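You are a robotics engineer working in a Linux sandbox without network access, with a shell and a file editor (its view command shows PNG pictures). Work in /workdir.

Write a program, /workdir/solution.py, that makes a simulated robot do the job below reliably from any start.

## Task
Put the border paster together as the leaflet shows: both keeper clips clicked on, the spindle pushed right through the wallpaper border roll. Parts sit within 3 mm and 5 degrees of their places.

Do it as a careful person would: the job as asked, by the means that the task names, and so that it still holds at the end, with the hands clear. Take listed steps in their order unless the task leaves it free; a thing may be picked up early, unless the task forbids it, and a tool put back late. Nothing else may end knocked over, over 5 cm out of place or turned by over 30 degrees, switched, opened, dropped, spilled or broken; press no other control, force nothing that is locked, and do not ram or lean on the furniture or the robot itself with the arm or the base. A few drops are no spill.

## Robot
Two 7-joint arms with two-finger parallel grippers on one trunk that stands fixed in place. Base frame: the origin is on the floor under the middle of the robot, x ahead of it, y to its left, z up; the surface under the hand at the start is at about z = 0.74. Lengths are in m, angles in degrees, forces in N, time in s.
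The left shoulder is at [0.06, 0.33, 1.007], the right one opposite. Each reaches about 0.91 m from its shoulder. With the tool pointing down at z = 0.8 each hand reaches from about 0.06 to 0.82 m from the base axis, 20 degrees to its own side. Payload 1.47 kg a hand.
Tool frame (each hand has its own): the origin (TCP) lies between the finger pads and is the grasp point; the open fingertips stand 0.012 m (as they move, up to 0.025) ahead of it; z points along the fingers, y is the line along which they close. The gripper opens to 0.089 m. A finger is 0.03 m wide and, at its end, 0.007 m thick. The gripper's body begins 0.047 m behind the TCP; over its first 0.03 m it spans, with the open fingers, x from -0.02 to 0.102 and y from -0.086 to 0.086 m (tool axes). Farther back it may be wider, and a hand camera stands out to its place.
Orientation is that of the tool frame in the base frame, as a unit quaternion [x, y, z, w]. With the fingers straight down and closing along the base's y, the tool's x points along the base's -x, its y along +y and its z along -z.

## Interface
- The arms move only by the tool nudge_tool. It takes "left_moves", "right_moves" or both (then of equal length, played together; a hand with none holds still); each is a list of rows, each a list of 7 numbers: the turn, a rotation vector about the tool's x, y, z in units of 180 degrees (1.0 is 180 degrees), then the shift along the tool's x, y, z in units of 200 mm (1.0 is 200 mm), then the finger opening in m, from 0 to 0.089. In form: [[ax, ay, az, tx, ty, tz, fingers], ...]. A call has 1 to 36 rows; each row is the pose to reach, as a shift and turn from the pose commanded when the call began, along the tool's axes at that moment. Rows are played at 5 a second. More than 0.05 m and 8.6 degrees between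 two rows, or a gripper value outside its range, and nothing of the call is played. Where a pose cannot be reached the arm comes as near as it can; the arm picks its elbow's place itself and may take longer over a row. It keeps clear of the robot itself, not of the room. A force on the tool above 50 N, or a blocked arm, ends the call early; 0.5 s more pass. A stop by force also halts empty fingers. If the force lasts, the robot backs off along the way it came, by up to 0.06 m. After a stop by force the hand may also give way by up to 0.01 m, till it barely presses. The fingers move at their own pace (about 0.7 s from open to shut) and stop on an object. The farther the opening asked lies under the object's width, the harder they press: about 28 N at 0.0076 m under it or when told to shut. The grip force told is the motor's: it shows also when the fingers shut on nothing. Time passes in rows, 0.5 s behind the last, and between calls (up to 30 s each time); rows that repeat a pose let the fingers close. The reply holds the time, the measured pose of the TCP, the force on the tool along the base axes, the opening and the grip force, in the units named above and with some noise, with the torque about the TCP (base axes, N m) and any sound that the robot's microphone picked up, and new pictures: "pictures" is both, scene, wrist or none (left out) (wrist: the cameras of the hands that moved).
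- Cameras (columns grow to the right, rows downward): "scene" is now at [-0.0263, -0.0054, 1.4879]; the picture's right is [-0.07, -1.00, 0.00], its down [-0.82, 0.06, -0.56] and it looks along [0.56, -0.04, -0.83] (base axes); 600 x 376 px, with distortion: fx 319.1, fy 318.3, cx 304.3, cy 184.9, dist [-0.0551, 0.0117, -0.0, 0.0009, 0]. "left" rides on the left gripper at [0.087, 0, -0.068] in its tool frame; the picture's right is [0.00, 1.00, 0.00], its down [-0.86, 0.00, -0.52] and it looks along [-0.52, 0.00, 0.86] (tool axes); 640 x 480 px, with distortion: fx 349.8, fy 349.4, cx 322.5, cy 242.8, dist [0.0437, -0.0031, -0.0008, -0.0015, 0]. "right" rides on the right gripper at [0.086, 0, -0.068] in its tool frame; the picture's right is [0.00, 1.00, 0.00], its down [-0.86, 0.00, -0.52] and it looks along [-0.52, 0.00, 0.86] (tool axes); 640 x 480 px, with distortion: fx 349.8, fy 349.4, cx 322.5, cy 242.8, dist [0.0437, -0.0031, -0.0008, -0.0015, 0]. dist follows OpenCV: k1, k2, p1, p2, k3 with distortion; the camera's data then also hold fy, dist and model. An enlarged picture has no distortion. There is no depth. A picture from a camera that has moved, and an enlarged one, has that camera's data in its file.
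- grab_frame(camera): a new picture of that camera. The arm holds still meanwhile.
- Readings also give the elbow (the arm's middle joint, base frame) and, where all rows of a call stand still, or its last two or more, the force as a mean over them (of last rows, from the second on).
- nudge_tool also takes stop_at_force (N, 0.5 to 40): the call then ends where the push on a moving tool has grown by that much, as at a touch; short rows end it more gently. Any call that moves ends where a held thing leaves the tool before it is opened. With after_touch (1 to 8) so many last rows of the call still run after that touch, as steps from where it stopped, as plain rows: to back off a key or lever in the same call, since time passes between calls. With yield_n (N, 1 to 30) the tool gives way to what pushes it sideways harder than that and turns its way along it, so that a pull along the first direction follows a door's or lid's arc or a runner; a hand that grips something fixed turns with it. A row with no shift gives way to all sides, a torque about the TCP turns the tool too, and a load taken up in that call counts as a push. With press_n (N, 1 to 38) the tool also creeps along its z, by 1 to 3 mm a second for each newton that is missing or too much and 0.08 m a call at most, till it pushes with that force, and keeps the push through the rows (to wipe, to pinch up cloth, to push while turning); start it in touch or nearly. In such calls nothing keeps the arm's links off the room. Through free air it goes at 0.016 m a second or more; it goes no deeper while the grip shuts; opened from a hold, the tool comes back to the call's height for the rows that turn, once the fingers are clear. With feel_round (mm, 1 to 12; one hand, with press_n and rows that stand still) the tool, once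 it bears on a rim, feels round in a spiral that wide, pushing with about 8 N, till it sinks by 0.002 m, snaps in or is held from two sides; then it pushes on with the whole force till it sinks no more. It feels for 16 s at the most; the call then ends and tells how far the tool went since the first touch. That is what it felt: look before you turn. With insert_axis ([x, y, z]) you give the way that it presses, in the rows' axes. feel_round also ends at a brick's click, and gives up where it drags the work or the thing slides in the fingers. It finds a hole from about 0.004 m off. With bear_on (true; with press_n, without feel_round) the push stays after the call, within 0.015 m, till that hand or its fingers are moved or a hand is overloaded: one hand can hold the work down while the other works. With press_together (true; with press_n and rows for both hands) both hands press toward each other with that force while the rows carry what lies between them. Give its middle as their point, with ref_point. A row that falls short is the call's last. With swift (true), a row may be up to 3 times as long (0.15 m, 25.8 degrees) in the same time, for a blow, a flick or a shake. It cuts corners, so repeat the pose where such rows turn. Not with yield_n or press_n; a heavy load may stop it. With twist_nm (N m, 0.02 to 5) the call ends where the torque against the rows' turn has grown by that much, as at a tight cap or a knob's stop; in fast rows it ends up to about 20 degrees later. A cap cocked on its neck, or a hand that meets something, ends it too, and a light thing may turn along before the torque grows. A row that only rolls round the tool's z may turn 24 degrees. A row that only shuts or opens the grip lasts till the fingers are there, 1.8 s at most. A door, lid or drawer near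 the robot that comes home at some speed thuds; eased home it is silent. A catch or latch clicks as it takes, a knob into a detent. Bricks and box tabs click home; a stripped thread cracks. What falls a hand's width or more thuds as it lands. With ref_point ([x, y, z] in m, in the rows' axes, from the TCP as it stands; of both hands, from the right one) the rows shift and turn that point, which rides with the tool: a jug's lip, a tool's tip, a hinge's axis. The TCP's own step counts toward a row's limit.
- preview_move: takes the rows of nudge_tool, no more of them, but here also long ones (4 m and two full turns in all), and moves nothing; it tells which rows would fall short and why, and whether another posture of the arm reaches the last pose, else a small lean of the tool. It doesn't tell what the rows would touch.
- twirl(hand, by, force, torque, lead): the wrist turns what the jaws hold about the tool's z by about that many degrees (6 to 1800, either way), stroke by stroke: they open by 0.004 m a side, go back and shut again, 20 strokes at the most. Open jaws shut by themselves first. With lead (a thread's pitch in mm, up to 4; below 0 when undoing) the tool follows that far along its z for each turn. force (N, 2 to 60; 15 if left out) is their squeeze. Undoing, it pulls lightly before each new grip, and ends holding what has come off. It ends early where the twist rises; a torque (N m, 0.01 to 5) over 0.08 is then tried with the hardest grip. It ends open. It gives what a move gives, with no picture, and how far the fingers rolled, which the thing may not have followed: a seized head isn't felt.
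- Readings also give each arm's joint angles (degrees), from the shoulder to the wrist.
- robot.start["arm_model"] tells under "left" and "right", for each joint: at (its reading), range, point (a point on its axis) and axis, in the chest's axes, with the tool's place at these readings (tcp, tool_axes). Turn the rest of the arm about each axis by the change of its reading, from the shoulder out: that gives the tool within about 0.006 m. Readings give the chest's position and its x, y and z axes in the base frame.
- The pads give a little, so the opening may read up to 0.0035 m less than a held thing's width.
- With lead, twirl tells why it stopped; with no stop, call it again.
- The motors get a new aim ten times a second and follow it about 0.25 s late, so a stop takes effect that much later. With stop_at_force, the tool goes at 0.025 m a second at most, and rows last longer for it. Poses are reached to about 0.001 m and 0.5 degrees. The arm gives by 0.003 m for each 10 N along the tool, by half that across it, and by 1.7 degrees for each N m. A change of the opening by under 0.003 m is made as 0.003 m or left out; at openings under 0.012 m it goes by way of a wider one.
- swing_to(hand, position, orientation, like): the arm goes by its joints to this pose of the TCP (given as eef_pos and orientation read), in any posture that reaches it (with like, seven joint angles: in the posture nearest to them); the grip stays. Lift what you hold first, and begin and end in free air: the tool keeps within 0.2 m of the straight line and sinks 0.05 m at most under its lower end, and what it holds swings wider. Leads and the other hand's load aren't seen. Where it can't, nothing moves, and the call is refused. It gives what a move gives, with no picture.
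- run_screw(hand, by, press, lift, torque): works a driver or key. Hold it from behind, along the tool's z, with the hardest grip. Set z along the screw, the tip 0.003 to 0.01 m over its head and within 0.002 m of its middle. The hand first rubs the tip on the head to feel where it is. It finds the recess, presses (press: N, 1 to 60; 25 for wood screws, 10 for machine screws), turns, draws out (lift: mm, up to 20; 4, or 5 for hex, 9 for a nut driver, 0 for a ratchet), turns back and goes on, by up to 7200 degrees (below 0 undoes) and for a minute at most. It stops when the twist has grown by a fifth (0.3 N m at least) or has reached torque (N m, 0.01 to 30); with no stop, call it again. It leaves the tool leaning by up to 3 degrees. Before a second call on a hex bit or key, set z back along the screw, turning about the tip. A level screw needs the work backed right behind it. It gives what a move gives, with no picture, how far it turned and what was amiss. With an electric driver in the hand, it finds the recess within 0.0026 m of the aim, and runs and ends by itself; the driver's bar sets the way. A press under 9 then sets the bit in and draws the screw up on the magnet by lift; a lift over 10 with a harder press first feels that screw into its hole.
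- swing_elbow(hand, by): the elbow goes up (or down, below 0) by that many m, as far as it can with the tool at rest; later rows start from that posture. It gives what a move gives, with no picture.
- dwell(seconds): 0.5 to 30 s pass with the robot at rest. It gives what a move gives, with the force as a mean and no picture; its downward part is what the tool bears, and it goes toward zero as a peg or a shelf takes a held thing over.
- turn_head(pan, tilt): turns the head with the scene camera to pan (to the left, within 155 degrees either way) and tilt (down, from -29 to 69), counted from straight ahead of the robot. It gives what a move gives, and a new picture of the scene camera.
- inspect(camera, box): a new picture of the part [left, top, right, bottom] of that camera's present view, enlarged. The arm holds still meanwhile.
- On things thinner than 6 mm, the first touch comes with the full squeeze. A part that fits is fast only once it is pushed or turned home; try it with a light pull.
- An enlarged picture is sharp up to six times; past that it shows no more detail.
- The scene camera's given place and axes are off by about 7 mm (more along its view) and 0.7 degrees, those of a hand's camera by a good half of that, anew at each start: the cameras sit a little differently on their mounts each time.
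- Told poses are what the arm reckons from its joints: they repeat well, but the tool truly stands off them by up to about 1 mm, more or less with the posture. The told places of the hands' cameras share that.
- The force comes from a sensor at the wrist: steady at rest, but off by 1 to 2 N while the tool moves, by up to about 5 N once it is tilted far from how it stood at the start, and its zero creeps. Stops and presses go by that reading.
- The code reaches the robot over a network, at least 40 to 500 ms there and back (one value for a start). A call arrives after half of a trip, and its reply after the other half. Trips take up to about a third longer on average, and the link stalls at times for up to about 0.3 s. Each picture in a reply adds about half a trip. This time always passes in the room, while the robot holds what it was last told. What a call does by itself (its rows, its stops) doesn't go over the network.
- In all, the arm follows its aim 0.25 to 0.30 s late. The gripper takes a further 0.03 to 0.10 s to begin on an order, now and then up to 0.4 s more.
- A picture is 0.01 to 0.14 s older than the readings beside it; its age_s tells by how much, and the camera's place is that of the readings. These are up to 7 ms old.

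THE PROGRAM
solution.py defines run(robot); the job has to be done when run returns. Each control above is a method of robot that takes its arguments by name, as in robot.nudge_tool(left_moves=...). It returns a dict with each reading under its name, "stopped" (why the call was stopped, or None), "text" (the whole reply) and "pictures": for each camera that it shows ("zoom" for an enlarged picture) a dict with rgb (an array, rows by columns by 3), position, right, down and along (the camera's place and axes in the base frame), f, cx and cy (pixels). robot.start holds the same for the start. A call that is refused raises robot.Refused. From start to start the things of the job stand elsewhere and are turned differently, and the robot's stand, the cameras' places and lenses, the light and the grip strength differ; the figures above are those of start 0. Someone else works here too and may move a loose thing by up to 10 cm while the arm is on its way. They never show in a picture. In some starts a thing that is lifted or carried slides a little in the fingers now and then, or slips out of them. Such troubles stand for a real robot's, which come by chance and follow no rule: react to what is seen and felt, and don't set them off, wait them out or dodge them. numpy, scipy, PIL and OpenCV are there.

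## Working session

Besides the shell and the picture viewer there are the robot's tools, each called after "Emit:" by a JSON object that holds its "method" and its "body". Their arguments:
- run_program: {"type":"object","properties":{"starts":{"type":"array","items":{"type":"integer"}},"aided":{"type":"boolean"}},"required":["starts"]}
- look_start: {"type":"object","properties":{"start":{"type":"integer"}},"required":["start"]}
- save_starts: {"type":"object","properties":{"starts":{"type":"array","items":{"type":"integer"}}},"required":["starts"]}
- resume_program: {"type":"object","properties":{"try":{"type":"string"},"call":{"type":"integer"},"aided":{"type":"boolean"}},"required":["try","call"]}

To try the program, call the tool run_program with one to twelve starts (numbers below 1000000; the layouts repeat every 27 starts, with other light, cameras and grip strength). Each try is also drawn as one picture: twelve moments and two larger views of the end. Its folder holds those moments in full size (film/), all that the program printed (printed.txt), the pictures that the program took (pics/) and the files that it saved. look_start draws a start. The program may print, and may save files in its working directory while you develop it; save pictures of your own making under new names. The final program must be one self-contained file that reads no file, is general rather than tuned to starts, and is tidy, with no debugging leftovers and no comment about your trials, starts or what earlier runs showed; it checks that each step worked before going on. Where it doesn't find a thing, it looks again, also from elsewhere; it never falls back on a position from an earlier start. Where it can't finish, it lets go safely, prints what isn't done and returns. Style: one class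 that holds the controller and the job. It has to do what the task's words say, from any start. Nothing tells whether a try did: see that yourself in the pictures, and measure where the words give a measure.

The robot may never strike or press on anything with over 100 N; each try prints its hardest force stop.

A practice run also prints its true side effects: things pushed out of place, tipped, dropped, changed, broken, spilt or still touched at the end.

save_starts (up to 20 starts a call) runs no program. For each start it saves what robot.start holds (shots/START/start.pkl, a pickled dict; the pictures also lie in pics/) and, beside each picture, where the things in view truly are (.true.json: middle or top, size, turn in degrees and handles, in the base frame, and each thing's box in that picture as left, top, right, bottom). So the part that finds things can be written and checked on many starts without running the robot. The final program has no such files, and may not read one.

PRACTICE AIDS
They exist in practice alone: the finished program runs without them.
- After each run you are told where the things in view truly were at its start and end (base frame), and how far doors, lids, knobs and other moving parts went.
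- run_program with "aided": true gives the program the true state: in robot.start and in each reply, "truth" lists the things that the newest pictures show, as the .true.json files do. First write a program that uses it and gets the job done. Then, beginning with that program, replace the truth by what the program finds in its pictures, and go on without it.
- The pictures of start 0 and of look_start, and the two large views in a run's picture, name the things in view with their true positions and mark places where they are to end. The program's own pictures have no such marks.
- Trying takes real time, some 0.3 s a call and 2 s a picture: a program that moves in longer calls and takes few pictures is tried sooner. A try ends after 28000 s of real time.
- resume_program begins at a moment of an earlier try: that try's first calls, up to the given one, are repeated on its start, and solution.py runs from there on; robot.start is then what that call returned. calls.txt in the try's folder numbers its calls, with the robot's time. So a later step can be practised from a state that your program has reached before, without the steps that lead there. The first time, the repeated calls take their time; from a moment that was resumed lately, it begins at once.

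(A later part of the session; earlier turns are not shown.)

```bash
cd /workdir; cat dev/p3_vision.py dev/p4_arm.py
```

```text
# ---------------------------------------------------------------- pictures

SHARP, ROUGH = 4, 18


def make_view(picture, pose, doubt, tint):
    """A picture without distortion, its camera's pose, by how many pixels that may mislead, and the table's tint."""
    lens = np.array([[picture["f"], 0, picture["cx"]], [0, picture.get("fy", picture["f"]), picture["cy"]], [0, 0, 1]])
    rgb = np.ascontiguousarray(picture["rgb"])
    source = cv2.initUndistortRectifyMap(lens, np.array(picture.get("dist", [0] * 5), float), None, lens,
                                         rgb.shape[1::-1], cv2.CV_32FC2)[0]
    valid = np.all((source > 3) & (source < np.array(rgb.shape[1::-1]) - 4), axis=2)
    rgb = cv2.remap(rgb, source, None, cv2.INTER_CUBIC, borderMode=cv2.BORDER_REPLICATE)
    return SimpleNamespace(rgb=rgb, valid=valid, lens=lens, pose=pose, screens=[], layers={}, doubt=doubt, tint=tint)


def told_pose(picture):
    pose = shift(*picture["position"])
    pose[:3, :3] = Rotation.from_matrix(np.array([picture[key] for key in ("right", "down", "along")]).T).as_matrix()
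    return pose


def project(view, points):
    """Pixels and depths of points."""
    local = (np.atleast_2d(points) - view.pose[:3, 3]) @ view.pose[:3, :3]
    depth = np.maximum(local[:, 2], 5 * MM)
    return local[:, :2] / depth[:, None] * view.lens.diagonal()[:2] + view.lens[:2, 2], depth


def rays(view, pixels):
    flat = (np.atleast_2d(pixels) - view.lens[:2, 2]) / view.lens.diagonal()[:2]
    return unit(np.c_[flat, np.ones(len(flat))]) @ view.pose[:3, :3].T


def on_level(view, pixels, height):
    ray = rays(view, pixels)
    return view.pose[:3, 3] + ray * (height - view.pose[2, 3]) / np.minimum(ray[:, 2:], -0.05)


def in_picture(view, points):
    column, row = np.clip(project(view, points)[0], 0, np.array(view.valid.shape[::-1]) - 1).round().astype(int).T
    return view.valid[row, column]


def hidden(eye, points, shape, pose, margin=-0.15 * MM):
    """Which of the points the model hides from the eye."""
    sights, middle = eye - points, eye - pose[:3, 3]
    passing = middle @ middle - (sights @ middle) ** 2 / np.einsum("ij,ij->i", sights, sights)
    near = passing < (shape.radius + 5 * MM) ** 2
    result = np.zeros(len(points), bool)
    if near.any():
        normals = np.float32(pose[:3, :3] @ shape.planes[:, :3].T)
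        height = np.float32(points[near] - pose[:3, 3]) @ normals + np.float32(shape.planes[:, 3] - margin)
        rate = np.float32(sights[near]) @ normals
        rate[np.abs(rate) < 1e-9] = 1e-9
        crossing = -height / rate
        enter = np.maximum.reduceat(np.where(rate < 0, crossing, 0), shape.firsts, axis=1)
        leave = np.minimum.reduceat(np.where(rate > 0, crossing, 1), shape.firsts, axis=1)
        result[near] = (np.maximum(enter, 0) < np.minimum(leave, 1)).any(axis=1)
    return result


def seen_edges(view, shape, pose, screens=()):
    """Points on the edges and outlines that the view should show, their directions, and how vague they are."""
    eye = view.pose[:3, 3]
    points, ways, haze = [shape.edge_points], [shape.edge_ways], [0.0] * len(shape.edge_points)
    for piece in shape.lathes:
        local, up = apply(inverse(pose @ piece.pose), eye), (pose @ piece.pose)[2, :3]
        for (x0, r0), (x1, r1) in zip(piece.profile, piece.profile[1:]):
            if x1 - x0 < 3 * MM:
                continue
            facing, girth = local[1:], 1.0
            cosine = (r0 + (r1 - r0) / (x1 - x0) * (local[0] - x0)) / np.hypot(*facing)
            if max(r0, r1) < STEEL_RADIUS * MM:
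                # Steel seems to end where it mirrors the horizon.
                facing, girth, cosine = unit(facing) + unit(up[1:]), STEEL_GIRTH, 0.66
            for side in (-1, 1) if abs(cosine) < 1 else ():
                phase = heading(facing) * DEG + side * np.arccos(cosine)
                flank = np.outer([r0, r1], [0, np.cos(phase), np.sin(phase)]) * girth
                ends = apply(piece.pose, flank + [[x0, 0, 0], [x1, 0, 0]])
                points.append(along(*ends, shape.step))
                ways.append(np.tile(unit(ends[1] - ends[0]), (len(points[-1]), 1)))
                haze += [0.22 * r0 * (girth > 1)] * len(points[-1])
    points, ways = apply(pose, np.vstack(points)), np.vstack(ways) @ pose[:3, :3].T
    keep = in_picture(view, points)
    keep &= np.linalg.norm(np.cross(unit(points - eye), ways), axis=1) > 0.2
    keep[keep] = ~hidden(eye, points[keep], shape, pose)
    for other, other_pose in list(screens) + view.screens + [(rider, pose @ place) for rider, place in shape.riders]:
        keep[keep] = ~hidden(eye, points[keep], other, other_pose, 0.3 * MM)
    return points[keep], ways[keep], np.array(haze)[keep]


def softened(view, blur):
    """The picture as lightness and two colour channels, blurred."""
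    if blur not in view.layers:
        lab = cv2.cvtColor(view.rgb.astype(np.float32) / 255, cv2.COLOR_RGB2Lab)
        view.layers[blur] = cv2.GaussianBlur(lab * np.float32([1, 1.3, 1.3]), (0, 0), blur)
    return view.layers[blur]


def edge_matches(view, points, ways, haze, reach):
    """Looks across each edge for the nearest clear step in the picture."""
    pixels, depth = project(view, points)
    tangent = unit(project(view, points + ways * 0.1 * MM)[0] - pixels)
    normal = tangent[:, ::-1] * [1, -1]
    size = np.median(depth) / view.lens[0, 0]
    spans = np.maximum(2.5, np.hypot(reach, 1.5 * haze) / size)
    span = spans.max()
    stride = 2 ** max(0, int(np.ceil(np.log2(span / 7))))
    offsets = np.arange(-int(span / stride) - 2, int(span / stride) + 3) * stride
    image = softened(view, 0.6 * stride)
    profile = 0
    for aside in (-1.5, 0, 1.5):
        spots = pixels[:, None] + normal[:, None] * offsets[:, None] + tangent[:, None] * aside * stride
        profile = profile + cv2.remap(image, spots.astype(np.float32), None, cv2.INTER_LINEAR,
                                      borderMode=cv2.BORDER_REPLICATE) / 3
    slope = np.linalg.norm(profile[:, 2:] - profile[:, :-2], axis=2)
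    before, middle, after = slope[:, :-2], slope[:, 1:-1], slope[:, 2:]
    peak = 0.5 * (before - after) / np.minimum(before - 2 * middle + after, -1e-6)
    place = offsets[2:-2] + stride * np.clip(peak, -1, 1)
    merit = np.where((middle >= before) & (middle >= after), middle ** 2 / (middle ** 2 + 36), 0)
    best = np.argmax(merit * np.exp(-(place / spans[:, None]) ** 2), axis=1)
    rows = np.arange(len(points))
    found = pixels + normal * place[rows, best, None]
    # The edge found lies in a plane through the eye; a point's miss is its distance from that plane.
    across = unit(np.cross(rays(view, found), rays(view, found + tangent)))
    return SimpleNamespace(points=points, ways=ways, across=across, eye=np.tile(view.pose[:3, 3], (len(points), 1)),
                           weight=merit[rows, best], noise=np.hypot(np.hypot(0.12 * MM, 0.35 * size), haze))


def gather_matches(views, shape, pose, reach, screens=()):
    matches = []
    for view in views:
        points, ways, haze = seen_edges(view, shape, pose, screens)
        if len(points):
            matches.append(edge_matches(view, points, ways, haze, reach))
    if not matches:
        return None
    return SimpleNamespace(**{key: np.concatenate([getattr(match, key) for match in matches])
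                              for key in vars(matches[0])})


def fit_edges(views, shape, pose, spread, reach, screens=(), axes=None, change=np.zeros(6)):
    """Fits a model's pose to pictures.

    spread tells how far the pose may be off: turns about and shifts along axes
    (those of the base, at the model, if none are given). The result's share is
    the part of the model's visible edges that the pictures bear out.
    """
    axes = shift(*pose[:3, 3]) if axes is None else axes
    body = inverse(axes) @ pose
    prior = 1 / np.asarray(spread, float) ** 2
    reaches = [reach * 0.6 ** step for step in range(9) if reach * 0.6 ** step > 0.6 * MM] + [0.6 * MM] * 2
    for reach in reaches:
        pose = axes @ twist(change) @ body
        match = gather_matches(views, shape, pose, reach, screens)
        if match is None or len(match.points) < 10:
            return SimpleNamespace(pose=pose, share=0.0, count=0)
        points = apply(inverse(axes @ twist(change)), match.points)
        across, eye = match.across @ axes[:3, :3], apply(inverse(axes), match.eye)
        for width in (0.8, 0.6, 0.4, 0.3):
            moved = apply(twist(change), points)
            miss = np.sum((moved - eye) * across, axis=1)
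            scale = np.maximum(match.noise * 1.5, reach * width)
            # Neighbouring points err together, so each counts for a fraction only.
            weight = 0.1 * match.weight / (1 + (miss / scale) ** 2) ** 2 / scale ** 2
            slopes = np.c_[np.cross(moved - change[3:], across), across]
            normal = slopes.T @ (slopes * weight[:, None]) + np.diag(prior)
            change = change - np.linalg.solve(normal, slopes.T @ (weight * miss) + prior * change)
    # The few edges at the ends of a long part count for more than the many along it.
    lengthwise = np.abs(match.ways @ pose[:3, 0]) > 0.7
    counts = np.where(lengthwise, lengthwise.sum(), len(miss) - lengthwise.sum())
    share = np.average((np.abs(miss) < 2.5 * match.noise) & (match.weight > 0.15), weights=(counts + 10.0) ** -0.5)
    return SimpleNamespace(pose=axes @ twist(change) @ body, share=share, count=len(miss))


def best_fit(views, shape, pose, spread, reach, screens, nudges, axes=None):
    """The best of fits begun at the pose and beside it, as one edge is easily taken for the next."""
    best = fit_edges(views, shape, pose, spread, reach, screens, axes)
    for nudge, side in itertools.product(nudges, (1, -1)):
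        least_gain = max(0.015, 0.012 * (max(nudge[3:]) - 9))
        if best.share + least_gain < 0.945:
            change = side * np.array(nudge) * ([DEG] * 3 + [MM] * 3)
            fit = fit_edges(views, shape, pose, spread, reach, screens, axes, change)
            if fit.share > best.share + least_gain and fit.count > 0.7 * best.count:
                best = fit
    return best


# ---------------------------------------------------------------- the arm and its gripper

WIDE_OPEN = 0.089
DOWN = turn("y", 180)
CAMERA_MOUNT = shift(0.0865, 0, -0.068) @ turn("y", -31.15) @ turn("z", 90)


def tip_reach(opening):
    """How far the fingertips stand ahead of the tool's origin; they swing on 55 mm links."""
    return np.sqrt(0.055 ** 2 - (opening / 2 - 0.009) ** 2) - 0.0303


def finger_model(opening):
    y, tip = opening / 2 / MM, tip_reach(opening) / MM
    outline = ((13.2, tip - 0.85), (14.6, tip - 2.25), (14.6, tip - 38))
    pad = np.array([(side * x, face, z) for side in (-1, 1) for face in (y, y + 2) for x, z in outline])
    return model(mirrored([pad, box((-14.6, 14.6), (y + 2, y + 7.6), (tip - 39.1, tip)),
                           box((-7.5, 7.5), (y + 7.6, y + 13.3), (tip - 36, tip - 10.4))], 1), step=1.0)


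def link_model(opening):
    y, tip = opening / 2 / MM, tip_reach(opening) / MM
    outline = [(y + 2, tip - 37), (y + 18, tip - 37), (y + 44, tip - 64), (y - 2, tip - 64)]
    return model(mirrored([bar((-14, 14), outline)], 1), step=8.0)


def hand_boxes(wide, narrow):
    """Boxes (low and high corner, one side of y) round a hand that moves between two openings, with room to spare."""
    inner, outer = narrow / 2 / MM, wide / 2 / MM
    back, tip = sorted(tip_reach(np.array([wide, narrow])) / MM)
    return np.array([[(-15.8, inner, back - 40), (15.8, outer + 8.2, tip + 1.5)],
                     [(-9, inner, back - 40), (9, outer + 14.5, tip - 9)],
                     [(-17, inner, back - 52), (17, outer + 23, tip - 36)],
                     [(-17, inner - 1, back - 60), (17, outer + 33, tip - 43)],
                     [(-19, inner - 2, -110), (19, 55 + 0.77 * outer, tip - 53)],
                     [(-23, -1, -84), (27, 52, -44)],
                     [(-62, -1, -330), (50, 60, -78)],
                     [(71, -1, -104), (106, 22, -61)],
                     [(27, -1, -140), (100, 14, -80)]]) * MM


def room_in(boxes, points):
    """The least gap between points and boxes that lie on both sides of y."""
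    if not len(points):
        return np.inf
    points = np.c_[points[:, 0], np.abs(points[:, 1]), points[:, 2]].T[:, :, None]
    gaps = [np.maximum(boxes[:, 0, axis] - points[axis], points[axis] - boxes[:, 1, axis]) for axis in range(3)]
    return np.maximum(np.maximum(gaps[0], gaps[1]), gaps[2]).min()


def lowest(boxes, pose):
    up = pose[2, :3]
    return pose[2, 3] + (np.minimum(boxes[:, 0] * up, boxes[:, 1] * up)[:, [0, 2]].sum(axis=1)
                         - abs(up[1]) * boxes[:, 1, 1]).min()


def make_arm(description, chest):
    tool = shift(*(chest + description["tcp"]))
    tool[:3, :3] = Rotation.from_matrix(np.array(description["tool_axes"]).T).as_matrix()
    return SimpleNamespace(points=chest + description["point"], axes=unit(np.array(description["axis"])), tool=tool,
                           zero=np.array(description["at"]), limits=np.array(description["range"]))


def arm_chain(arm, joints):
    """The tool's pose at these joint angles, and the joints' points and axes."""
    pose, points, axes = np.eye(4), [], []
    for point, axis, change in zip(arm.points, arm.axes, (joints - arm.zero) * DEG):
        points.append(apply(pose, point))
        axes.append(pose[:3, :3] @ axis)
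        step = twist(np.r_[axis * change, 0, 0, 0])
        pose = pose @ at(step, point - apply(step, point))
    return pose @ arm.tool, np.array(points), np.array(axes)


def solve_joints(arm, pose, joints, fixed=()):
    """Joint angles for a tool pose, found from those given; None if there are none."""
    joints = np.array(joints, float)
    free = [index for index in range(7) if index not in fixed]
    for step in range(25):
        reached, points, axes = arm_chain(arm, joints)
        spin = cv2.Rodrigues(pose[:3, :3] @ reached[:3, :3].T)[0][:, 0]
        miss = np.r_[pose[:3, 3] - reached[:3, 3], 0.3 * spin]
        if np.linalg.norm(miss) < 0.5 * MM:
            return np.r_[joints[:6], (joints[6] + 180) % 360 - 180]
        if step == 0:
            joints[6] += spin @ axes[6] / DEG
        else:
            slopes = np.c_[np.cross(axes, reached[:3, 3] - points), 0.3 * axes][free]
            change = np.linalg.solve(slopes @ slopes.T + 1e-4 * np.eye(len(free)), slopes @ miss) / DEG
            joints[free] += change * min(1, 25 / np.abs(change).max())
    return None


def leeway(arm, joints):
    """Degrees left to the nearest joint limit or to a stretched elbow."""
    if joints is None:
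        return 0.0
    return min((joints - arm.limits[:, 0]).min(), (arm.limits[:, 1] - joints).min(), joints[3] - 20)


def posture(arm, pose, near=None):
    """Joint angles for a tool pose, or None: those that follow on from near ones, or else with the elbow on top."""
    wrist = apply(pose, [0, 0, -0.24]) - arm.points[0]
    if not 0.16 < np.linalg.norm(wrist) < 0.735:
        return None
    joints = None if near is None else solve_joints(arm, pose, near)
    if leeway(arm, joints) <= 7:
        joints = solve_joints(arm, pose, [heading(wrist) * arm.axes[0, 2], 15, 0, 100, 0, 70, 0], (2,))
    return joints if leeway(arm, joints) > 7 else None


def between(start, end, step):
    """Poses along the straight way from start to end, at most step apart."""
    spin = untwist(end @ inverse(start))[:3]
    way = end[:3, 3] - start[:3, 3]
    count = int(max(np.linalg.norm(way) / step, np.linalg.norm(spin) / DEG / min(8, step / MM))) + 1
    return [at(twist(np.r_[spin * share, 0, 0, 0]) @ start, start[:3, 3] + way * share)
            for share in np.arange(1, count + 1) / count]


def raised(pose, by):
    return shift(z=by) @ pose


def backed(tool, by):
    """A tool pose drawn back as nearly upward as the faces of its pads allow."""
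    return shift(*(by * unit([0, 0, 1] - tool[2, 1] * tool[:3, 1]))) @ tool


def camera_pose(target, bearing, slope, distance):
    """The tool pose whose camera sees the target from this distance, looking along bearing and down by slope."""
    camera = turn("z", bearing) @ turn("y", slope + 8 - 90 + 31.15) @ DOWN @ CAMERA_MOUNT
    sight = apply(turn("z", bearing) @ turn("y", slope), [distance, 0, 0])
    return at(camera, target - sight) @ inverse(CAMERA_MOUNT)


def gap_between(first, second):
    """The distance between two poses, a degree of turn counting as two millimetres."""
    error = untwist(inverse(first) @ second)
    return np.hypot(np.linalg.norm(error[3:]), np.linalg.norm(error[:3]) / DEG * 2 * MM)


def nearby(tool, cloud):
    """The cloud's points round the hand, in the tool's axes."""
    points = apply(inverse(tool), cloud)
    return points[(np.abs(points[:, 0]) < 0.14) & (np.abs(points[:, 1]) < 0.13) & (points[:, 2] < 0.06)]


def solve_mount(sightings, frame):
    """The camera's mount and the frame's pose, from views with the frame's pose in each and the fingers."""
    def unpack(values):
        return CAMERA_MOUNT @ twist(values[:6]), shift(*values[6:9]) @ turn("z", values[9] / DEG)

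    def misses(values):
        mount, pose = unpack(values)
        errors = [untwist(inverse(view.tool) @ pose @ inverse(mount @ seen)) / ([0.08 * DEG] * 3 + [0.4 * MM] * 3)
                  for view, seen in sightings]
        errors += [untwist(mount @ seen) / ([0.3 * DEG] * 3 + [0.3 * MM] * 3) for seen in fingers]
        return np.concatenate(errors + [values[:6] / ([0.5 * DEG] * 3 + [4 * MM] * 3)])

    fingers = []
    values = np.r_[np.zeros(6), frame[:3, 3], heading(frame[:, 0]) * DEG]
    values = least_squares(misses, values, x_scale=1e-3, loss="soft_l1").x
    for view, _ in sightings:
        camera = unpack(values)[0]
        close = SimpleNamespace(**{**vars(view), "pose": camera, "screens": []})
        fit = fit_edges([close], view.screens[0][0], np.eye(4), [0.1 * DEG] * 3 + [1 * MM] * 3, 1.5 * MM)
        if fit.share > 0.45:
            fingers.append(inverse(camera) @ fit.pose)
    return unpack(least_squares(misses, values, x_scale=1e-3, loss="soft_l1").x)


# ---------------------------------------------------------------- grips

PICK_GAPS = (0.024, 0.013, 0.007)
PUT_GAPS = (0.008, 0.005)
SPINDLE_RUN = 0.192
TUMBLE_DROP = 0.004


def leans(kind, pose):
    """Poses, each with a cost, that are all the same to a thing: a round one may be taken from aside."""
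    if not kind.round:
        return [(0.0, pose)]
    level = pose @ turn("x", -np.arctan2(pose[2, 1], pose[2, 2]) / DEG)
    return [(abs(lean) / 10, level @ turn("x", lean)) for lean in (0, 12, -12, 18, -18, 22, -22)]


def tippings(pose, grip, pinch, table, shoulder):
    """Poses, each with a cost, that a far part is tipped into by a hand that leans toward its shoulder to reach it."""
    tool = pose @ inverse(grip)
    back = (shoulder - tool[:3, 3]) * [1, 1, 0]
    side = tool[:3, 1] * np.sign(tool[:3, 1] @ back)
    edge, axis = shift(*(tool[:2, 3] + side[:2] * pinch.width / 2), table), np.cross([0, 0, 1], side)
    return [(lean / 3, edge @ twist(np.r_[axis * lean * DEG, 0, 0, 0]) @ inverse(edge) @ pose)
            for lean in (12, 18) if np.linalg.norm(back) > 0.68 and side @ unit(back) > 0.6]


def alike(kind, pose):
    """The same, with the thing turned end for end too; the cheapest first."""
    return sorted((choice for twin in kind.twins for choice in leans(kind, pose @ twin)), key=lambda choice: choice[0])


def grips(kind, pose):
    """Ways to hold a thing that lies so, the best first: cost, pinch, and the thing's pose in the tool's axes."""
    found = []
    for pinch in kind.pinches:
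        closing, slant = np.eye(3)[pinch.axis], abs(pose[2, pinch.axis])
        if slant > 0.72:
            continue
        steepest = np.argmax(np.abs(pose[2, :3]) * (1 - closing))
        inward = -np.sign(pose[2, steepest]) * np.eye(3)[steepest]
        across = np.cross(closing, inward)
        slides = kind.slide * np.array([0, 0.5, -0.5, 1, -1, 1.6, -1.6]) if kind.slide else [0]
        shallower = [less for less in (0, 2 * MM, 4 * MM) if not kind.round or pinch.depth - less > 2.4 * MM]
        tilts = (0, 15, -15, 30, -30, 45, -45, 60)
        for side, tilt, less, slide in itertools.product((1, -1), tilts, shallower, slides):
            axes = np.eye(4)
            axes[:3, :3] = np.column_stack([side * across, side * closing, inward])
            corner = 15 * MM * np.sin(tilt * DEG)
            tips = pinch.point + inward * (pinch.depth - less - abs(corner)) + across * (side * corner + slide)
            grip = inverse(at(axes @ turn("y", tilt), tips) @ shift(z=-tip_reach(pinch.width)))
            if room_in(hand_boxes(pinch.width, pinch.width)[5:], apply(grip, kind.shape.skin)) > 0:
                lever = abs(pinch.point @ across + slide) / MM
                cost = pinch.cost + 5 * slant + abs(tilt) / 13 + less / MM / 3 + min(lever / 12, 2.5)
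                found.append((cost + 3 * (abs(slide) > kind.slide), pinch, grip))
    return sorted(found, key=lambda choice: choice[0])


def rough_grips(kind, pose):
    """Grips from above that close along any line, on edges if need be. They serve to fetch a part from a tight spot."""
    found, least = [], min(pinch.width for pinch in kind.pinches)
    for yaw, aside, depth in itertools.product(range(0, 360, 15), (0, 9 * MM, -9 * MM), (4 * MM, 1 * MM)):
        axes = at(turn("z", yaw) @ DOWN, pose[:3, 3]) @ shift(aside, 0, depth)
        x, y, z = apply(inverse(axes) @ pose, kind.shape.skin).T
        ys = y[(np.abs(x) < 16 * MM) & (z < 2 * MM)]
        if len(ys) and np.ptp(ys) < 0.07:
            tool = axes @ shift(0, (ys.min() + ys.max()) / 2, -tip_reach(least))
            cost = 12 + (np.ptp(ys) + abs(aside) - 2 * depth) / (8 * MM)
            found.append((cost, SimpleNamespace(axis=None, width=np.ptp(ys), least=least), inverse(tool) @ pose))
    return sorted(found, key=lambda choice: choice[0])


def meeting_pose(pose, side, height):
    """Where a part that lies on its side is handed over: that side faces the giver, its top the other hand."""
    meeting = shift(0.42, 0, height) @ turn("x", 45 * side)
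    return meeting if pose[2, 1] * side > 0 else meeting @ turn("z", 180)


def drags(pinches):
    """Yields ways to drag the frame, the shortest first: a pinch, and a path in the frame's own axes.

    Held by one wall the frame follows like a trailer. So it is only drawn along
    the line to the hand, and turned about a point beyond its middle.
    """
    def effort(way):
        return way[0].cost + abs(way[1]) + abs(way[2]) / 500 + abs(way[3])

    pulls = np.arange(-3, 4) * 0.04
    choices = itertools.product(pinches, pulls, range(-135, 136, 15), pulls)
    for pinch, before, degrees, after in sorted(choices, key=effort):
        if degrees or (before and not after):
            line = unit(pinch.point * [1, 1, 0])
            pivot, path = shift(*(-0.057 * line)), [np.eye(4)]
            for step, count in ((shift(*(np.sign(before) * 0.02 * line)), abs(before) / 0.02),
                                (pivot @ turn("z", np.sign(degrees) * 7.5) @ inverse(pivot), abs(degrees) / 7.5),
                                (shift(*(np.sign(after) * 0.02 * line)), abs(after) / 0.02)):
                for _ in range(round(count)):
                    path.append(path[-1] @ step)
            yield pinch, path
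```

```bash
cd /workdir; cat dev/p5_find.py
```

```text
# ---------------------------------------------------------------- finding things

FACES = (turn("x", 0), turn("y", 90), turn("x", 90), turn("x", 180))


def ramp(values, zero, one):
    return np.clip((values - zero) / (one - zero), 0, 1)


def tones_of(rgb):
    """Each pixel's lightness, redness and blueness. A camera's colour cast only adds a constant to them."""
    logs = np.log(cv2.GaussianBlur(rgb, (0, 0), 0.7).astype(np.float32) + 6)
    return np.dstack([logs[..., 1], logs[..., 0] - logs[..., 1], logs[..., 2] - logs[..., 1]])


def table_tint(picture):
    """The redness and blueness of the brown table, the warmest large area in a picture."""
    tones = tones_of(np.ascontiguousarray(picture["rgb"])).reshape(-1, 3)
    tints = tones[tones[:, 0] > np.median(tones[:, 0]) - 0.8, 1:]
    warmth = tints[:, 0] - tints[:, 1]
    tint = np.median(tints[warmth >= np.percentile(warmth, 80)], axis=0)
    for _ in range(5):
        misses = np.abs(tints - tint).max(axis=1)
        tint = np.median(tints[misses < misses.min() + 0.08], axis=0)
    return tint


def colour_map(view, colour):
    """How surely each pixel has a colour. Hues and lightness are taken relative to the table's."""
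    if "colours" not in view.layers:
        tones = tones_of(view.rgb)
        brown = np.abs(tones[..., 1:] - view.tint).max(axis=2) < 0.09
        table = np.median(tones[brown], axis=0) if brown.mean() > 0.03 else (np.median(tones[..., 0]), *view.tint)
        light, red, blue = np.moveaxis(tones - np.float32(table), 2, 0)
        cool, lime = (blue - red) / 2, -(red + blue)
        grey = ramp(cool, 0.08, 0.16) * ramp(np.abs(lime), 0.24, 0.14) * ramp(blue, 0.52, 0.42)
        warm, orange = ramp(blue, -0.1, -0.25), ramp(red + 0.25 * blue, -0.1, -0.04)
        glare = ramp(tones[..., :2].sum(axis=2), 5.45, 5.52) * ramp(blue, 0.0, -0.08)
        sheen = ramp(light, 0.3, 0.45) * np.maximum(ramp(np.abs(lime), 0.12, 0.06) * ramp(cool, 0.15, 0.08), glare)
        view.layers["colours"] = {
            "green": ramp(lime, 0.1, 0.22) * ramp(red, -0.25, -0.35) * ramp(blue, -0.25, -0.15),
            "blue": ramp(blue, 0.42, 0.52),
            "red": ramp(red, 0.15, 0.3) * ramp(blue + 0.5 * red, -0.2, -0.05),
            "orange": np.maximum(warm * orange, sheen),
            "yellow": warm * ramp(lime, 0.2, 0.35) * (1 - orange),
            "wood": ramp(lime + 0.75 * cool, 0.05, 0.09) * ramp(lime, 0.4, 0.3) * ramp(cool, 0.16, 0.1),
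            "grey": grey,
            "whiteness": np.clip(light + blue + cool, -0.2, 1),
            "pale": grey * ramp(light, -0.4, -0.1),
            "dark": grey * ramp(light, 0.7, 0.4),
            "printed": np.maximum(ramp(np.hypot(red, blue), 0.09, 0.17), ramp(light, 0.5, 0.7))}
    return view.layers["colours"][colour]


def outlines(view, shape, pose):
    """The model's convex pieces as polygons of pixels; what lies behind the camera is cut off."""
    corners, polygons = apply(pose, shape.corners), []
    depths = (corners - view.pose[:3, 3]) @ view.pose[:3, 2] - 15 * MM
    cuts = np.cumsum([len(solid) for solid in shape.solids])[:-1]
    if depths.min() > 0:
        return np.split(project(view, corners)[0], cuts)
    for solid, depth in zip(np.split(corners, cuts), np.split(depths, cuts)):
        front, back = np.nonzero((depth[:, None] > 0) & (depth <= 0))
        cut = solid[front] + (solid[back] - solid[front]) * (depth[front] / (depth[front] - depth[back]))[:, None]
        if depth.max() > 0:
            polygons.append(project(view, np.vstack([solid[depth > 0], cut]))[0])
    return polygons


def painted(polygons, size, corner=(0, 0), scale=1.0):
    mask = np.zeros(size, np.uint8)
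    for polygon in polygons:
        cv2.fillConvexPoly(mask, cv2.convexHull(((polygon - corner) * scale * 8).astype(np.int32)), 1, shift=3)
    return mask


def grown(mask, by):
    return cv2.dilate(mask, cv2.getStructuringElement(cv2.MORPH_ELLIPSE, (2 * int(by) + 1,) * 2))


def without_riders(view, shape, pose, size, corner=(0, 0), scale=1.0):
    """A mask that leaves out what is fitted to a thing."""
    polygons = [polygon for rider, place in shape.riders for polygon in outlines(view, rider, pose @ place)]
    return 1 - grown(painted(polygons, size, corner, scale), 1)


def mark_unexplained(views, things):
    """Notes in each view the pixels that neither the fingers nor the known things account for."""
    for view in views:
        view.free = view.valid.copy()
        for shape, pose in view.screens:
            view.free &= grown(painted(outlines(view, shape, pose), view.free.shape), view.doubt) == 0
        for thing in things:
            margin = 1 + view.doubt // 5 + 10 * (thing.name == "leaflet")
            covered = grown(painted(outlines(view, thing.kind.shape, thing.pose), view.free.shape), margin) > 0
            view.free &= ~(covered & (colour_map(view, thing.kind.colour) > 0.3))


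def screens_of(things):
    return [(thing.kind.shape, thing.pose) for thing in things]


def points_shown(view, shape, pose, things):
    """Points all over a thing, and which of them lie in the picture with nothing before them."""
    points = apply(pose, shape.skin[::len(shape.skin) // 300 + 1])
    shown = in_picture(view, points)
    for other, other_pose in screens_of(things) + view.screens:
        if shown.any():
            shown[shown] = ~hidden(view.pose[:3, 3], points[shown], other, other_pose)
    return points, shown


def share_shown(view, shape, pose, things):
    return points_shown(view, shape, pose, things)[1].mean()


def colour_share(views, kind, pose, things):
    """How much of what should show of a thing has its colour."""
    colours = []
    for view in views:
        points, shown = points_shown(view, kind.shape, pose, things)
        columns, rows = project(view, points[shown])[0].round().astype(int).T
        colours += list(colour_map(view, kind.colour)[rows, columns])
    return np.mean(colours) if colours else 0.0


def likeness(view, kind, pose):
    """How well the thing's colour fills its outline with bare table round it, and how much of it is judged."""
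    inside = painted(outlines(view, kind.shape, pose), view.free.shape)
    width = np.clip(5 * MM * view.lens[0, 0] / project(view, pose[:3, 3])[1][0], 3, 12)
    bare = without_riders(view, kind.shape, pose, view.free.shape) > 0
    ring, inside = bare & (grown(inside, width) > grown(inside, 1)), bare & (inside > 0)
    if (inside & view.free).sum() < 30 or ring.sum() < 30:
        return 0.0, 0.0
    colour = colour_map(view, kind.colour)
    around = np.maximum(0.6 * colour_map(view, "printed"), np.maximum(colour, colour_map(view, "grey")))
    judged = view.free[inside].mean() * in_picture(view, apply(pose, kind.shape.skin[::10])).mean()
    # Where known things surround it, the few pixels left over tell little.
    band = ring & (view.free | ~view.valid)
    return colour[inside & view.free].mean() - around[band].sum() / max(band.sum(), ring.sum() / 2), judged


def laid(kind, face, floor):
    """The pose over the base's origin in which a thing lies on one of its faces."""
    return raised(face, floor - apply(face, kind.shape.corners)[:, 2].min())


def resting(kind, table):
    """The ways a thing is found lying at first."""
    return [shift(z=table + height) for height in kind.axle_heights] or [laid(kind, FACES[0], table)]


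def is_tumbled(thing):
    return not thing.kind.round and thing.pose[2, 2] < 0.7


def bedded(kind, pose, table, things):
    """The pose in which a round part lies on the table and on what is under it, once it has rolled off any brink."""
    profile = kind.shape.lathes[0].profile
    xs = np.linspace(profile[0, 0], profile[-1, 0], 100)
    radii = np.interp(xs, *profile.T)
    radii *= np.where(radii < STEEL_RADIUS * MM, STEEL_GIRTH, 1)
    axes, points = at(turn("z", heading(pose[:, 0])), pose[:3, 3] * [1, 1, 0]), np.zeros((0, 3))
    for thing in things:
        skin = apply(inverse(axes) @ thing.pose, thing.kind.shape.skin)
        stands_firm = not thing.kind.round and thing.name != "leaflet"
        under = stands_firm | (skin[:, 2] < pose[2, 3] + skin[:, 0] * pose[2, 0])
        points = np.vstack([points, skin[under & (np.abs(skin[:, 1]) < radii.max())]])
    slopes, beds = np.linspace(-0.8, 0.8, 321), []
    for play in np.array(list(itertools.product((0, -5, 5), (0, -1.5, 1.5, -3, 3), (0,)))) * MM:
        x, y, z = (points + play).T
        index, heights = np.searchsorted(xs[:-1], x), table + radii
        under = (np.abs(x) < xs[-2]) & (np.abs(y) < 0.5 * radii[index])
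        np.maximum.at(heights, index[under], z[under] + np.sqrt(radii[index[under]] ** 2 - y[under] ** 2))
        middles = (heights - np.outer(slopes, xs)).max(axis=1)
        beds.append((middles.min(), slopes[middles.argmin()]))
    height, slope = beds[0] if beds[0][0] < min(beds)[0] + 2 * MM else min(beds)
    return raised(axes, height) @ turn("y", -np.arctan(slope) / DEG)


def seen_alike(view, kind, pose, goal):
    """A round part's goal pose, slid level so that the picture shows it where it shows the other pose."""
    axis = np.outer(np.linspace(*kind.shape.bounds[0, :, 0], 21), [1, 0, 0])
    anchor = np.average(axis, axis=0, weights=in_picture(view, apply(pose, axis)) + 1e-6)
    point = apply(goal, anchor)
    return shift(*(on_level(view, project(view, apply(pose, anchor))[0], point[2])[0] - point)) @ goal


def settle(views, kind, pose, table, things, reach=5 * MM, thorough=True):
    """Fits a loose thing to pictures. One that nearly lies on the table or on another thing is taken to do so."""
    def fit_from(start, is_borne):
        tilt, height = (0.05 * DEG * doubt, 0.25 * MM * doubt) if is_borne else (2.5 * DEG, 5 * MM)
        nudges = [(0, 0, 0, x, y, 0) for x, y in ((4, 0), (0, 4), (10, 0), (17, 0), (24, 0))
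                  if thorough and x * MM < kind.shape.radius / 2 + 2 * MM]
        return best_fit(views, kind.shape, start, [tilt, tilt, 8 * DEG, 8 * MM, 8 * MM, height], reach,
                        screens_of(things), nudges, at(turn("z", heading(start[:, 0])), start[:3, 3]))

    doubt = views[0].doubt
    if not kind.round:
        axis = np.argmax(np.abs(pose[2, :3]))
        up = pose[:3, axis] * np.sign(pose[2, axis])
        level = at(twist(np.r_[np.cross(up, [0, 0, 1]), 0, 0, 0]) @ pose, pose[:3, 3])
        sink = apply(level, kind.shape.corners)[:, 2].min() - table
        return fit_from(raised(level, -sink), True) if up[2] > 0.998 and abs(sink) < 5 * MM else fit_from(pose, False)
    if not thorough:
        return fit_from(pose, False)
    # One picture hardly tells a slim part's height, so each way in which it could be borne is tried.
    lies = [at(turn("z", heading(pose[:, 0])), [*pose[:2, 3], table + axle]) for axle in kind.axle_heights]
    starts, fits = [(pose, lie) for lie in [bedded(kind, pose, table, things), *lies]], []
    for seen, lie in starts:
        start = seen_alike(views[0], kind, seen, lie)
        if len(fits) < 5 and all(gap_between(start, fit.pose) > 3 * MM for _, fit in fits):
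            fit = fit_from(start, True)
            bed = bedded(kind, fit.pose, table, things)
            is_borne = abs((bed - fit.pose)[2, 3]) + 0.06 * abs((bed - fit.pose)[2, 0]) < 3 * MM
            if is_borne and fit.share > 0.85:
                return fit
            fits.append((fit.share + 0.25 * is_borne, fit))
            starts.append((fit.pose, bed))
    free = fit_from(pose, False)
    return max(fits + [(free.share - 0.05, free)], key=lambda found: found[0])[1]


def lacks_knob(views, kind, pose):
    """The spindle's shaft looks alike both ways round, so its dark knob has to show at the right end."""
    shares = []
    for view in views if kind.knob else ():
        inside = painted(outlines(view, kind.knob, pose), view.free.shape) > 0
        if (inside & view.free).sum() > 30 + 0.6 * inside.sum():
            shares.append(colour_map(view, "dark")[inside & view.free].mean())
    return max(shares, default=1) < 0.4


def merit(views, kind, fit, least_judged=0.3):
    """How well the pictures bear out a fit; below zero they do not."""
    contrasts, judged = np.array([likeness(view, kind, fit.pose) for view in views]).T
    if fit.count < 40 or judged.max() < least_judged or lacks_knob(views, kind, fit.pose):
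        return -1.0
    contrast = np.average(contrasts, weights=judged)
    worth = min(contrast - 0.2, fit.share - 0.35, (contrast + fit.share) / 2 - 0.55) + 0.05 * fit.share
    return worth + 0.05 * min(judged.sum() - judged.max(), 1)


def can_lie(view, kind, pose, table, things):
    """Whether a thing seen so could lie so: borne by something, and not inside anything."""
    points = apply(pose, kind.shape.skin[::len(kind.shape.skin) // 600 + 1])
    depths = [depth_in(thing.kind.shape, apply(inverse(thing.pose), points)) for thing in things
              if np.linalg.norm((thing.pose - pose)[:3, 3]) < kind.shape.radius + thing.kind.shape.radius]
    foot, slack = points[:, 2].min() - table, (3 + 0.7 * view.doubt) * MM
    return (foot > -slack and all(np.sum(depth > 3 * MM) < 3 for depth in depths)
            and (foot < slack or any(depth.max() > -4 * MM for depth in depths)))


def best_shift(view, kind, pose, evidence, scale, window):
    """Slides the thing's outline over a window of the picture. Returns the best score and the pose there."""
    polygons = outlines(view, kind.shape, pose)
    if not polygons:
        return -1.0, pose
    corners = np.vstack(polygons)
    corner = np.floor(np.maximum(corners.min(axis=0), -150) * scale) - 5
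    size = (np.minimum(corners.max(axis=0), 790) * scale - corner + 6).astype(int)
    if size.min() < 1:
        return -1.0, pose
    inside = painted(polygons, size[::-1], corner / scale, scale)
    bare = without_riders(view, kind.shape, pose, size[::-1], corner / scale, scale)
    band, inside = bare * (grown(inside, 3) - inside), bare * inside
    template = inside / max(inside.sum(), 1) - band / max(band.sum(), 1)
    margin = int(window * scale) + 1
    crop = cv2.warpAffine(evidence, np.c_[np.eye(2), margin - corner], tuple(size + 2 * margin),
                          flags=cv2.INTER_NEAREST)
    _, score, _, spot = cv2.minMaxLoc(cv2.matchTemplate(crop, template.astype(np.float32), cv2.TM_CCORR))
    pixel = project(view, pose[:3, 3])[0] + (np.array(spot) - margin) / scale
    return score, at(pose, on_level(view, pixel, pose[2, 3])[0])


def solid_colour(view, colour):
    """A mask of the unexplained patches of a colour."""
    return cv2.erode(np.uint8((colour_map(view, colour) > 0.5) & view.free), np.ones((3, 3)))


def guesses(view, kind, table):
    """Yields poses at which a thing's outline covers its colour in a picture, the likeliest first."""
    colour, solid = colour_map(view, kind.colour), solid_colour(view, kind.colour)
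    large = kind.shape.radius > 0.11
    cell = (320 if large else 160) // (1 + (view.pose[2, 3] > table + 0.6))
    step = 10 if kind.shape.radius > 0.06 else 20
    found = []
    for top, left in itertools.product(range(0, 480, cell), range(0, 640, cell)):
        rows, columns = np.nonzero(solid[top:top + cell, left:left + cell])
        if len(rows) < 20:
            continue
        pixel = np.array([left + columns.mean(), top + rows.mean()])
        spot = on_level(view, pixel, table)[0]
        if spot[0] > 1.15 or abs(spot[1]) > 0.75:
            continue
        scale = min(1.0, np.linalg.norm(spot - view.pose[:3, 3]) / view.lens[0, 0] / ((4 if large else 2) * MM))
        evidence = cv2.resize((colour - 0.5) * view.free, None, fx=scale, fy=scale, interpolation=cv2.INTER_AREA)
        for lie in resting(kind, table):
            spot = on_level(view, pixel, lie[2, 3])[0]
            for yaw in range(0, 360 // len(kind.twins), step):
                score, pose = best_shift(view, kind, at(turn("z", yaw) @ lie, spot), evidence, scale, 0.65 * cell)
                found.append((score, pose, evidence, scale))
    tried = []
    for score, pose, evidence, scale in sorted(found, key=lambda guess: -guess[0]):
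        if score < 0.2 or len(tried) >= (10 if kind.round else 5):
            break
        if all(np.linalg.norm((pose - other)[:3, 3]) > 0.015 or gap_between(at(pose, other[:3, 3]), other) > 0.05
               for other in tried):
            tried.append(pose)
            for spread in (step / 2, step / 4):
                score, pose = max((best_shift(view, kind, at(turn("z", yaw) @ pose, pose[:3, 3]), evidence, scale, 25)
                                   for yaw in (-spread, 0, spread)), key=lambda guess: guess[0])
            if score > 0.25:
                yield from [pose] + [pose @ shift(x=-0.012) @ turn("z", 180)] * bool(kind.knob)


def find(view, views, kind, table, things):
    """Searches a picture for an upright thing, checking each guess by all pictures. Returns the best fit or None."""
    best = None
    for pose in guesses(view, kind, table):
        fit = settle([view], kind, pose, table, things, (12 if kind.shape.radius > 0.11 else 5) * MM, False)
        is_cut_off = in_picture(view, apply(fit.pose, kind.shape.skin[::10])).mean() < 0.8
        if is_cut_off or merit([view], kind, fit, 0.45) < -0.1:
            continue
        witnesses = [other for other in views
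                     if other is view or share_shown(other, kind.shape, fit.pose, things) > 0.4]
        fit = settle(witnesses, kind, fit.pose, table, things, 4 * MM)
        fit.merit, fit.view = merit(witnesses, kind, fit, 0.55), view
        if fit.merit > (best.merit if best else 0) and can_lie(view, kind, fit.pose, table, things):
            best = fit
    return best


def votes_for(views, kind):
    """A function that tells for points how many of the pictures show the thing's colour there."""
    maps = [np.where(view.free, 1.4 * colour_map(view, kind.colour) - 0.4, -0.1 * view.valid) for view in views]
    maps = [cv2.GaussianBlur(np.float32(evidence), (0, 0), 1.5) for evidence in maps]

    def votes(points):
        total = 0
        for view, evidence in zip(views, maps):
            pixels = project(view, points.reshape(-1, 3))[0]
            columns, rows = np.clip(pixels, 0, np.array(evidence.shape[::-1]) - 1).astype(int).T
            total = total + evidence[rows, columns]
        return total.reshape(points.shape[:-1])

    return votes


def tumbled_guesses(views, kind, table):
    """Poses at which a thing fills its colour in several pictures: at any slant, and flat on each of its faces."""
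    def scores(spins, spots):
        points = np.einsum("nij,pj->npi", spins.as_matrix(), np.vstack([core, shell])) + spots[:, None]
        found, sunk = votes(points), np.maximum(0, table - points[:, :len(core), 2].min(axis=1))
        return found[:, :len(core)].mean(axis=1) - 0.4 * found[:, len(core):].mean(axis=1) - 40 * sunk

    def throws(spins):
        return random.choice(seeds, len(spins)) - spins.apply(random.choice(core, len(spins)))

    def climb(spins, spots, freedom, count):
        """The best throws climb on by ever smaller random steps. Returns their (score, pose), the best first."""
        best = np.argsort(-scores(spins, spots))[:count]
        for size in 0.87 ** np.arange(22):
            steps = size * freedom * random.normal(size=(30 * count, 6)) * (np.arange(30 * count) % 30 > 0)[:, None]
            spins = Rotation.from_rotvec(steps[:, :3] * 0.25) * spins[np.repeat(best, 30)]
            spots = spots[np.repeat(best, 30)] + steps[:, 3:] * 8 * MM
            found = scores(spins, spots)
            best = found.reshape(count, 30).argmax(axis=1) + 30 * np.arange(count)
        return [(found[index], twist(np.r_[spins[index].as_rotvec(), spots[index]]))
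                for index in best[np.argsort(-found[best])]]

    random, votes, seeds = np.random.default_rng(0), votes_for(views, kind), []
    core = random.choice(kind.shape.skin, 70)
    shell = core[:40] + unit(core[:40] / kind.shape.bounds[0, 1] ** 2) * 10 * MM
    for view in views:
        pixels = np.argwhere(solid_colour(view, kind.colour))[:, ::-1]
        if len(pixels):
            seeds += [on_level(view, random.choice(pixels, 400), table + z) for z in np.arange(0.004, 0.13, 0.005)]
    seeds = np.vstack(seeds + [np.zeros((0, 3))])
    seeds = seeds[(votes(seeds) > 1.4) & (np.linalg.norm(seeds[:, :2] - [0.5, 0], axis=1) < 0.7)]
    if len(seeds) < 5:
        return []
    spins, slanted, poses = Rotation.random(20000, random), [], []
    for _, pose in climb(spins, throws(spins), np.ones(6), 40):
        if len(slanted) < 3 and all(np.linalg.norm((pose - other)[:3, 3]) > 0.02 for other in slanted):
            slanted.append(pose)
            # An outline hardly tells which face is up.
            spins = Rotation.from_matrix(pose[:3, :3]) * Rotation.create_group("C2" if kind.round else "O")
            found = scores(spins, np.tile(pose[:3, 3], (len(spins), 1)))
            poses += [twist(np.r_[spin, pose[:3, 3]]) for spin in spins.as_rotvec()[found > 0.75 * found.max()]]
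    for face, floor in itertools.product(FACES[:2 if kind.round else 4], (table, table + FLOOR_Z * MM)):
        yaws = Rotation.from_rotvec(np.outer(random.uniform(-np.pi, np.pi, 3000), [0, 0, 1]))
        spins = yaws * Rotation.from_matrix(face[:3, :3])
        flat = climb(spins, throws(spins) * [1, 1, 0] + laid(kind, face, floor)[:3, 3], np.array([0, 0, 1, 1, 1, 0]), 6)
        poses += [at(turn("z", yaw) @ pose, pose[:3, 3]) for score, pose in flat if score > 0 for yaw in (0, 180)]
    return poses


def find_tumbled(views, kind, table, things):
    """Searches pictures from several sides for a thing that may lie any way, on anything. Returns a fit or None."""
    def fit_from(pose, nudges):
        witnesses = sorted(views, key=lambda view: -share_shown(view, kind.shape, shift(*pose[:3, 3]), things))[:4]
        fit = best_fit(witnesses, kind.shape, pose, [8 * DEG] * 3 + [5 * MM] * 3, 4 * MM, screens_of(things), nudges)
        fit.view, fit.support = witnesses[0], fit.count * (fit.share - 0.33)
        fit.colour = colour_share(witnesses, kind, fit.pose, things)
        return fit

    starts, nudges = [], np.diag([10, 10, 10, 3, 3, 3])
    for pose in tumbled_guesses(views, kind, table):
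        if all(gap_between(pose @ twin, start) > 0.02 for start in starts for twin in kind.twins):
            starts.append(pose)
    roughs = sorted((fit_from(pose, ()) for pose in starts), key=lambda fit: -fit.support)
    flips = (FACES[0], shift(x=-0.012) @ turn("z", 180) if kind.knob else FACES[3])
    fits = [fit_from(fit.pose @ flip, nudges) for fit in roughs[:3] for flip in flips]
    fits = [fit for fit in fits if fit.share > 0.55 and fit.colour > 0.55 and not lacks_knob(views, kind, fit.pose)
            and can_lie(fit.view, kind, fit.pose, table, things)]
    return max(fits, key=lambda fit: fit.support, default=None)


def find_leaflet(views, frame):
    """The leaflet's pose or None. It faces the robot from behind the frame, its white foot on the brown table."""
    cell, best = 4 * MM, (0.22, None)
    foot = np.zeros((16, 114), np.uint8)
    foot[4:, 4:-4] = 1
    rim = foot - cv2.erode(foot, np.ones((7, 7)))
    template = np.float32(rim / rim.sum() - (1 - foot) / (1 - foot).sum())
    ahead, aside = np.mgrid[:110, :240] * cell
    pictures = [np.dstack([colour_map(view, "whiteness") * view.free, view.free]).astype(np.float32) for view in views]
    for yaw in np.arange(-116, -63, 1.5):
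        axes = shift(*frame[:3, 3]) @ turn("z", yaw) @ shift(-0.48, 0.06)
        points = apply(axes, np.dstack([aside, ahead, 0 * ahead]).reshape(-1, 3))
        plan = sum(cv2.remap(picture, np.float32(project(view, points)[0]).reshape(110, 240, 2), None, cv2.INTER_LINEAR)
                   for view, picture in zip(views, pictures))
        whiteness = plan[..., 0] / (plan[..., 1] + 0.01)
        _, score, _, spot = cv2.minMaxLoc(cv2.matchTemplate(whiteness, template, cv2.TM_CCORR))
        if score > best[0]:
            best = score, axes @ shift((spot[0] + 56.5) * cell, (spot[1] + 3.5) * cell)
    return best[1]


def fit_held(view, kind, grip, things):
    """Fits a held thing. The pads leave it free only to slide and to swing in their plane."""
    pose = view.tool @ grip
    axes = view.tool @ shift(z=0.01)
    spread = [0.3 * DEG, 4 * DEG, 0.3 * DEG, 4 * MM, 0.3 * MM, 2 * MM]
    nudges = [(0, swing, 0, x, 0, z) for swing, x, z in
              ((0, 4, 0), (0, 0, 4), (6, 0, 0), (0, 8, 0), (12, 0, 0), (0, 14, 0), (0, 20, 0))]
    return best_fit([view], kind.shape, pose, spread, 3 * MM, screens_of(things), nudges, axes)
```

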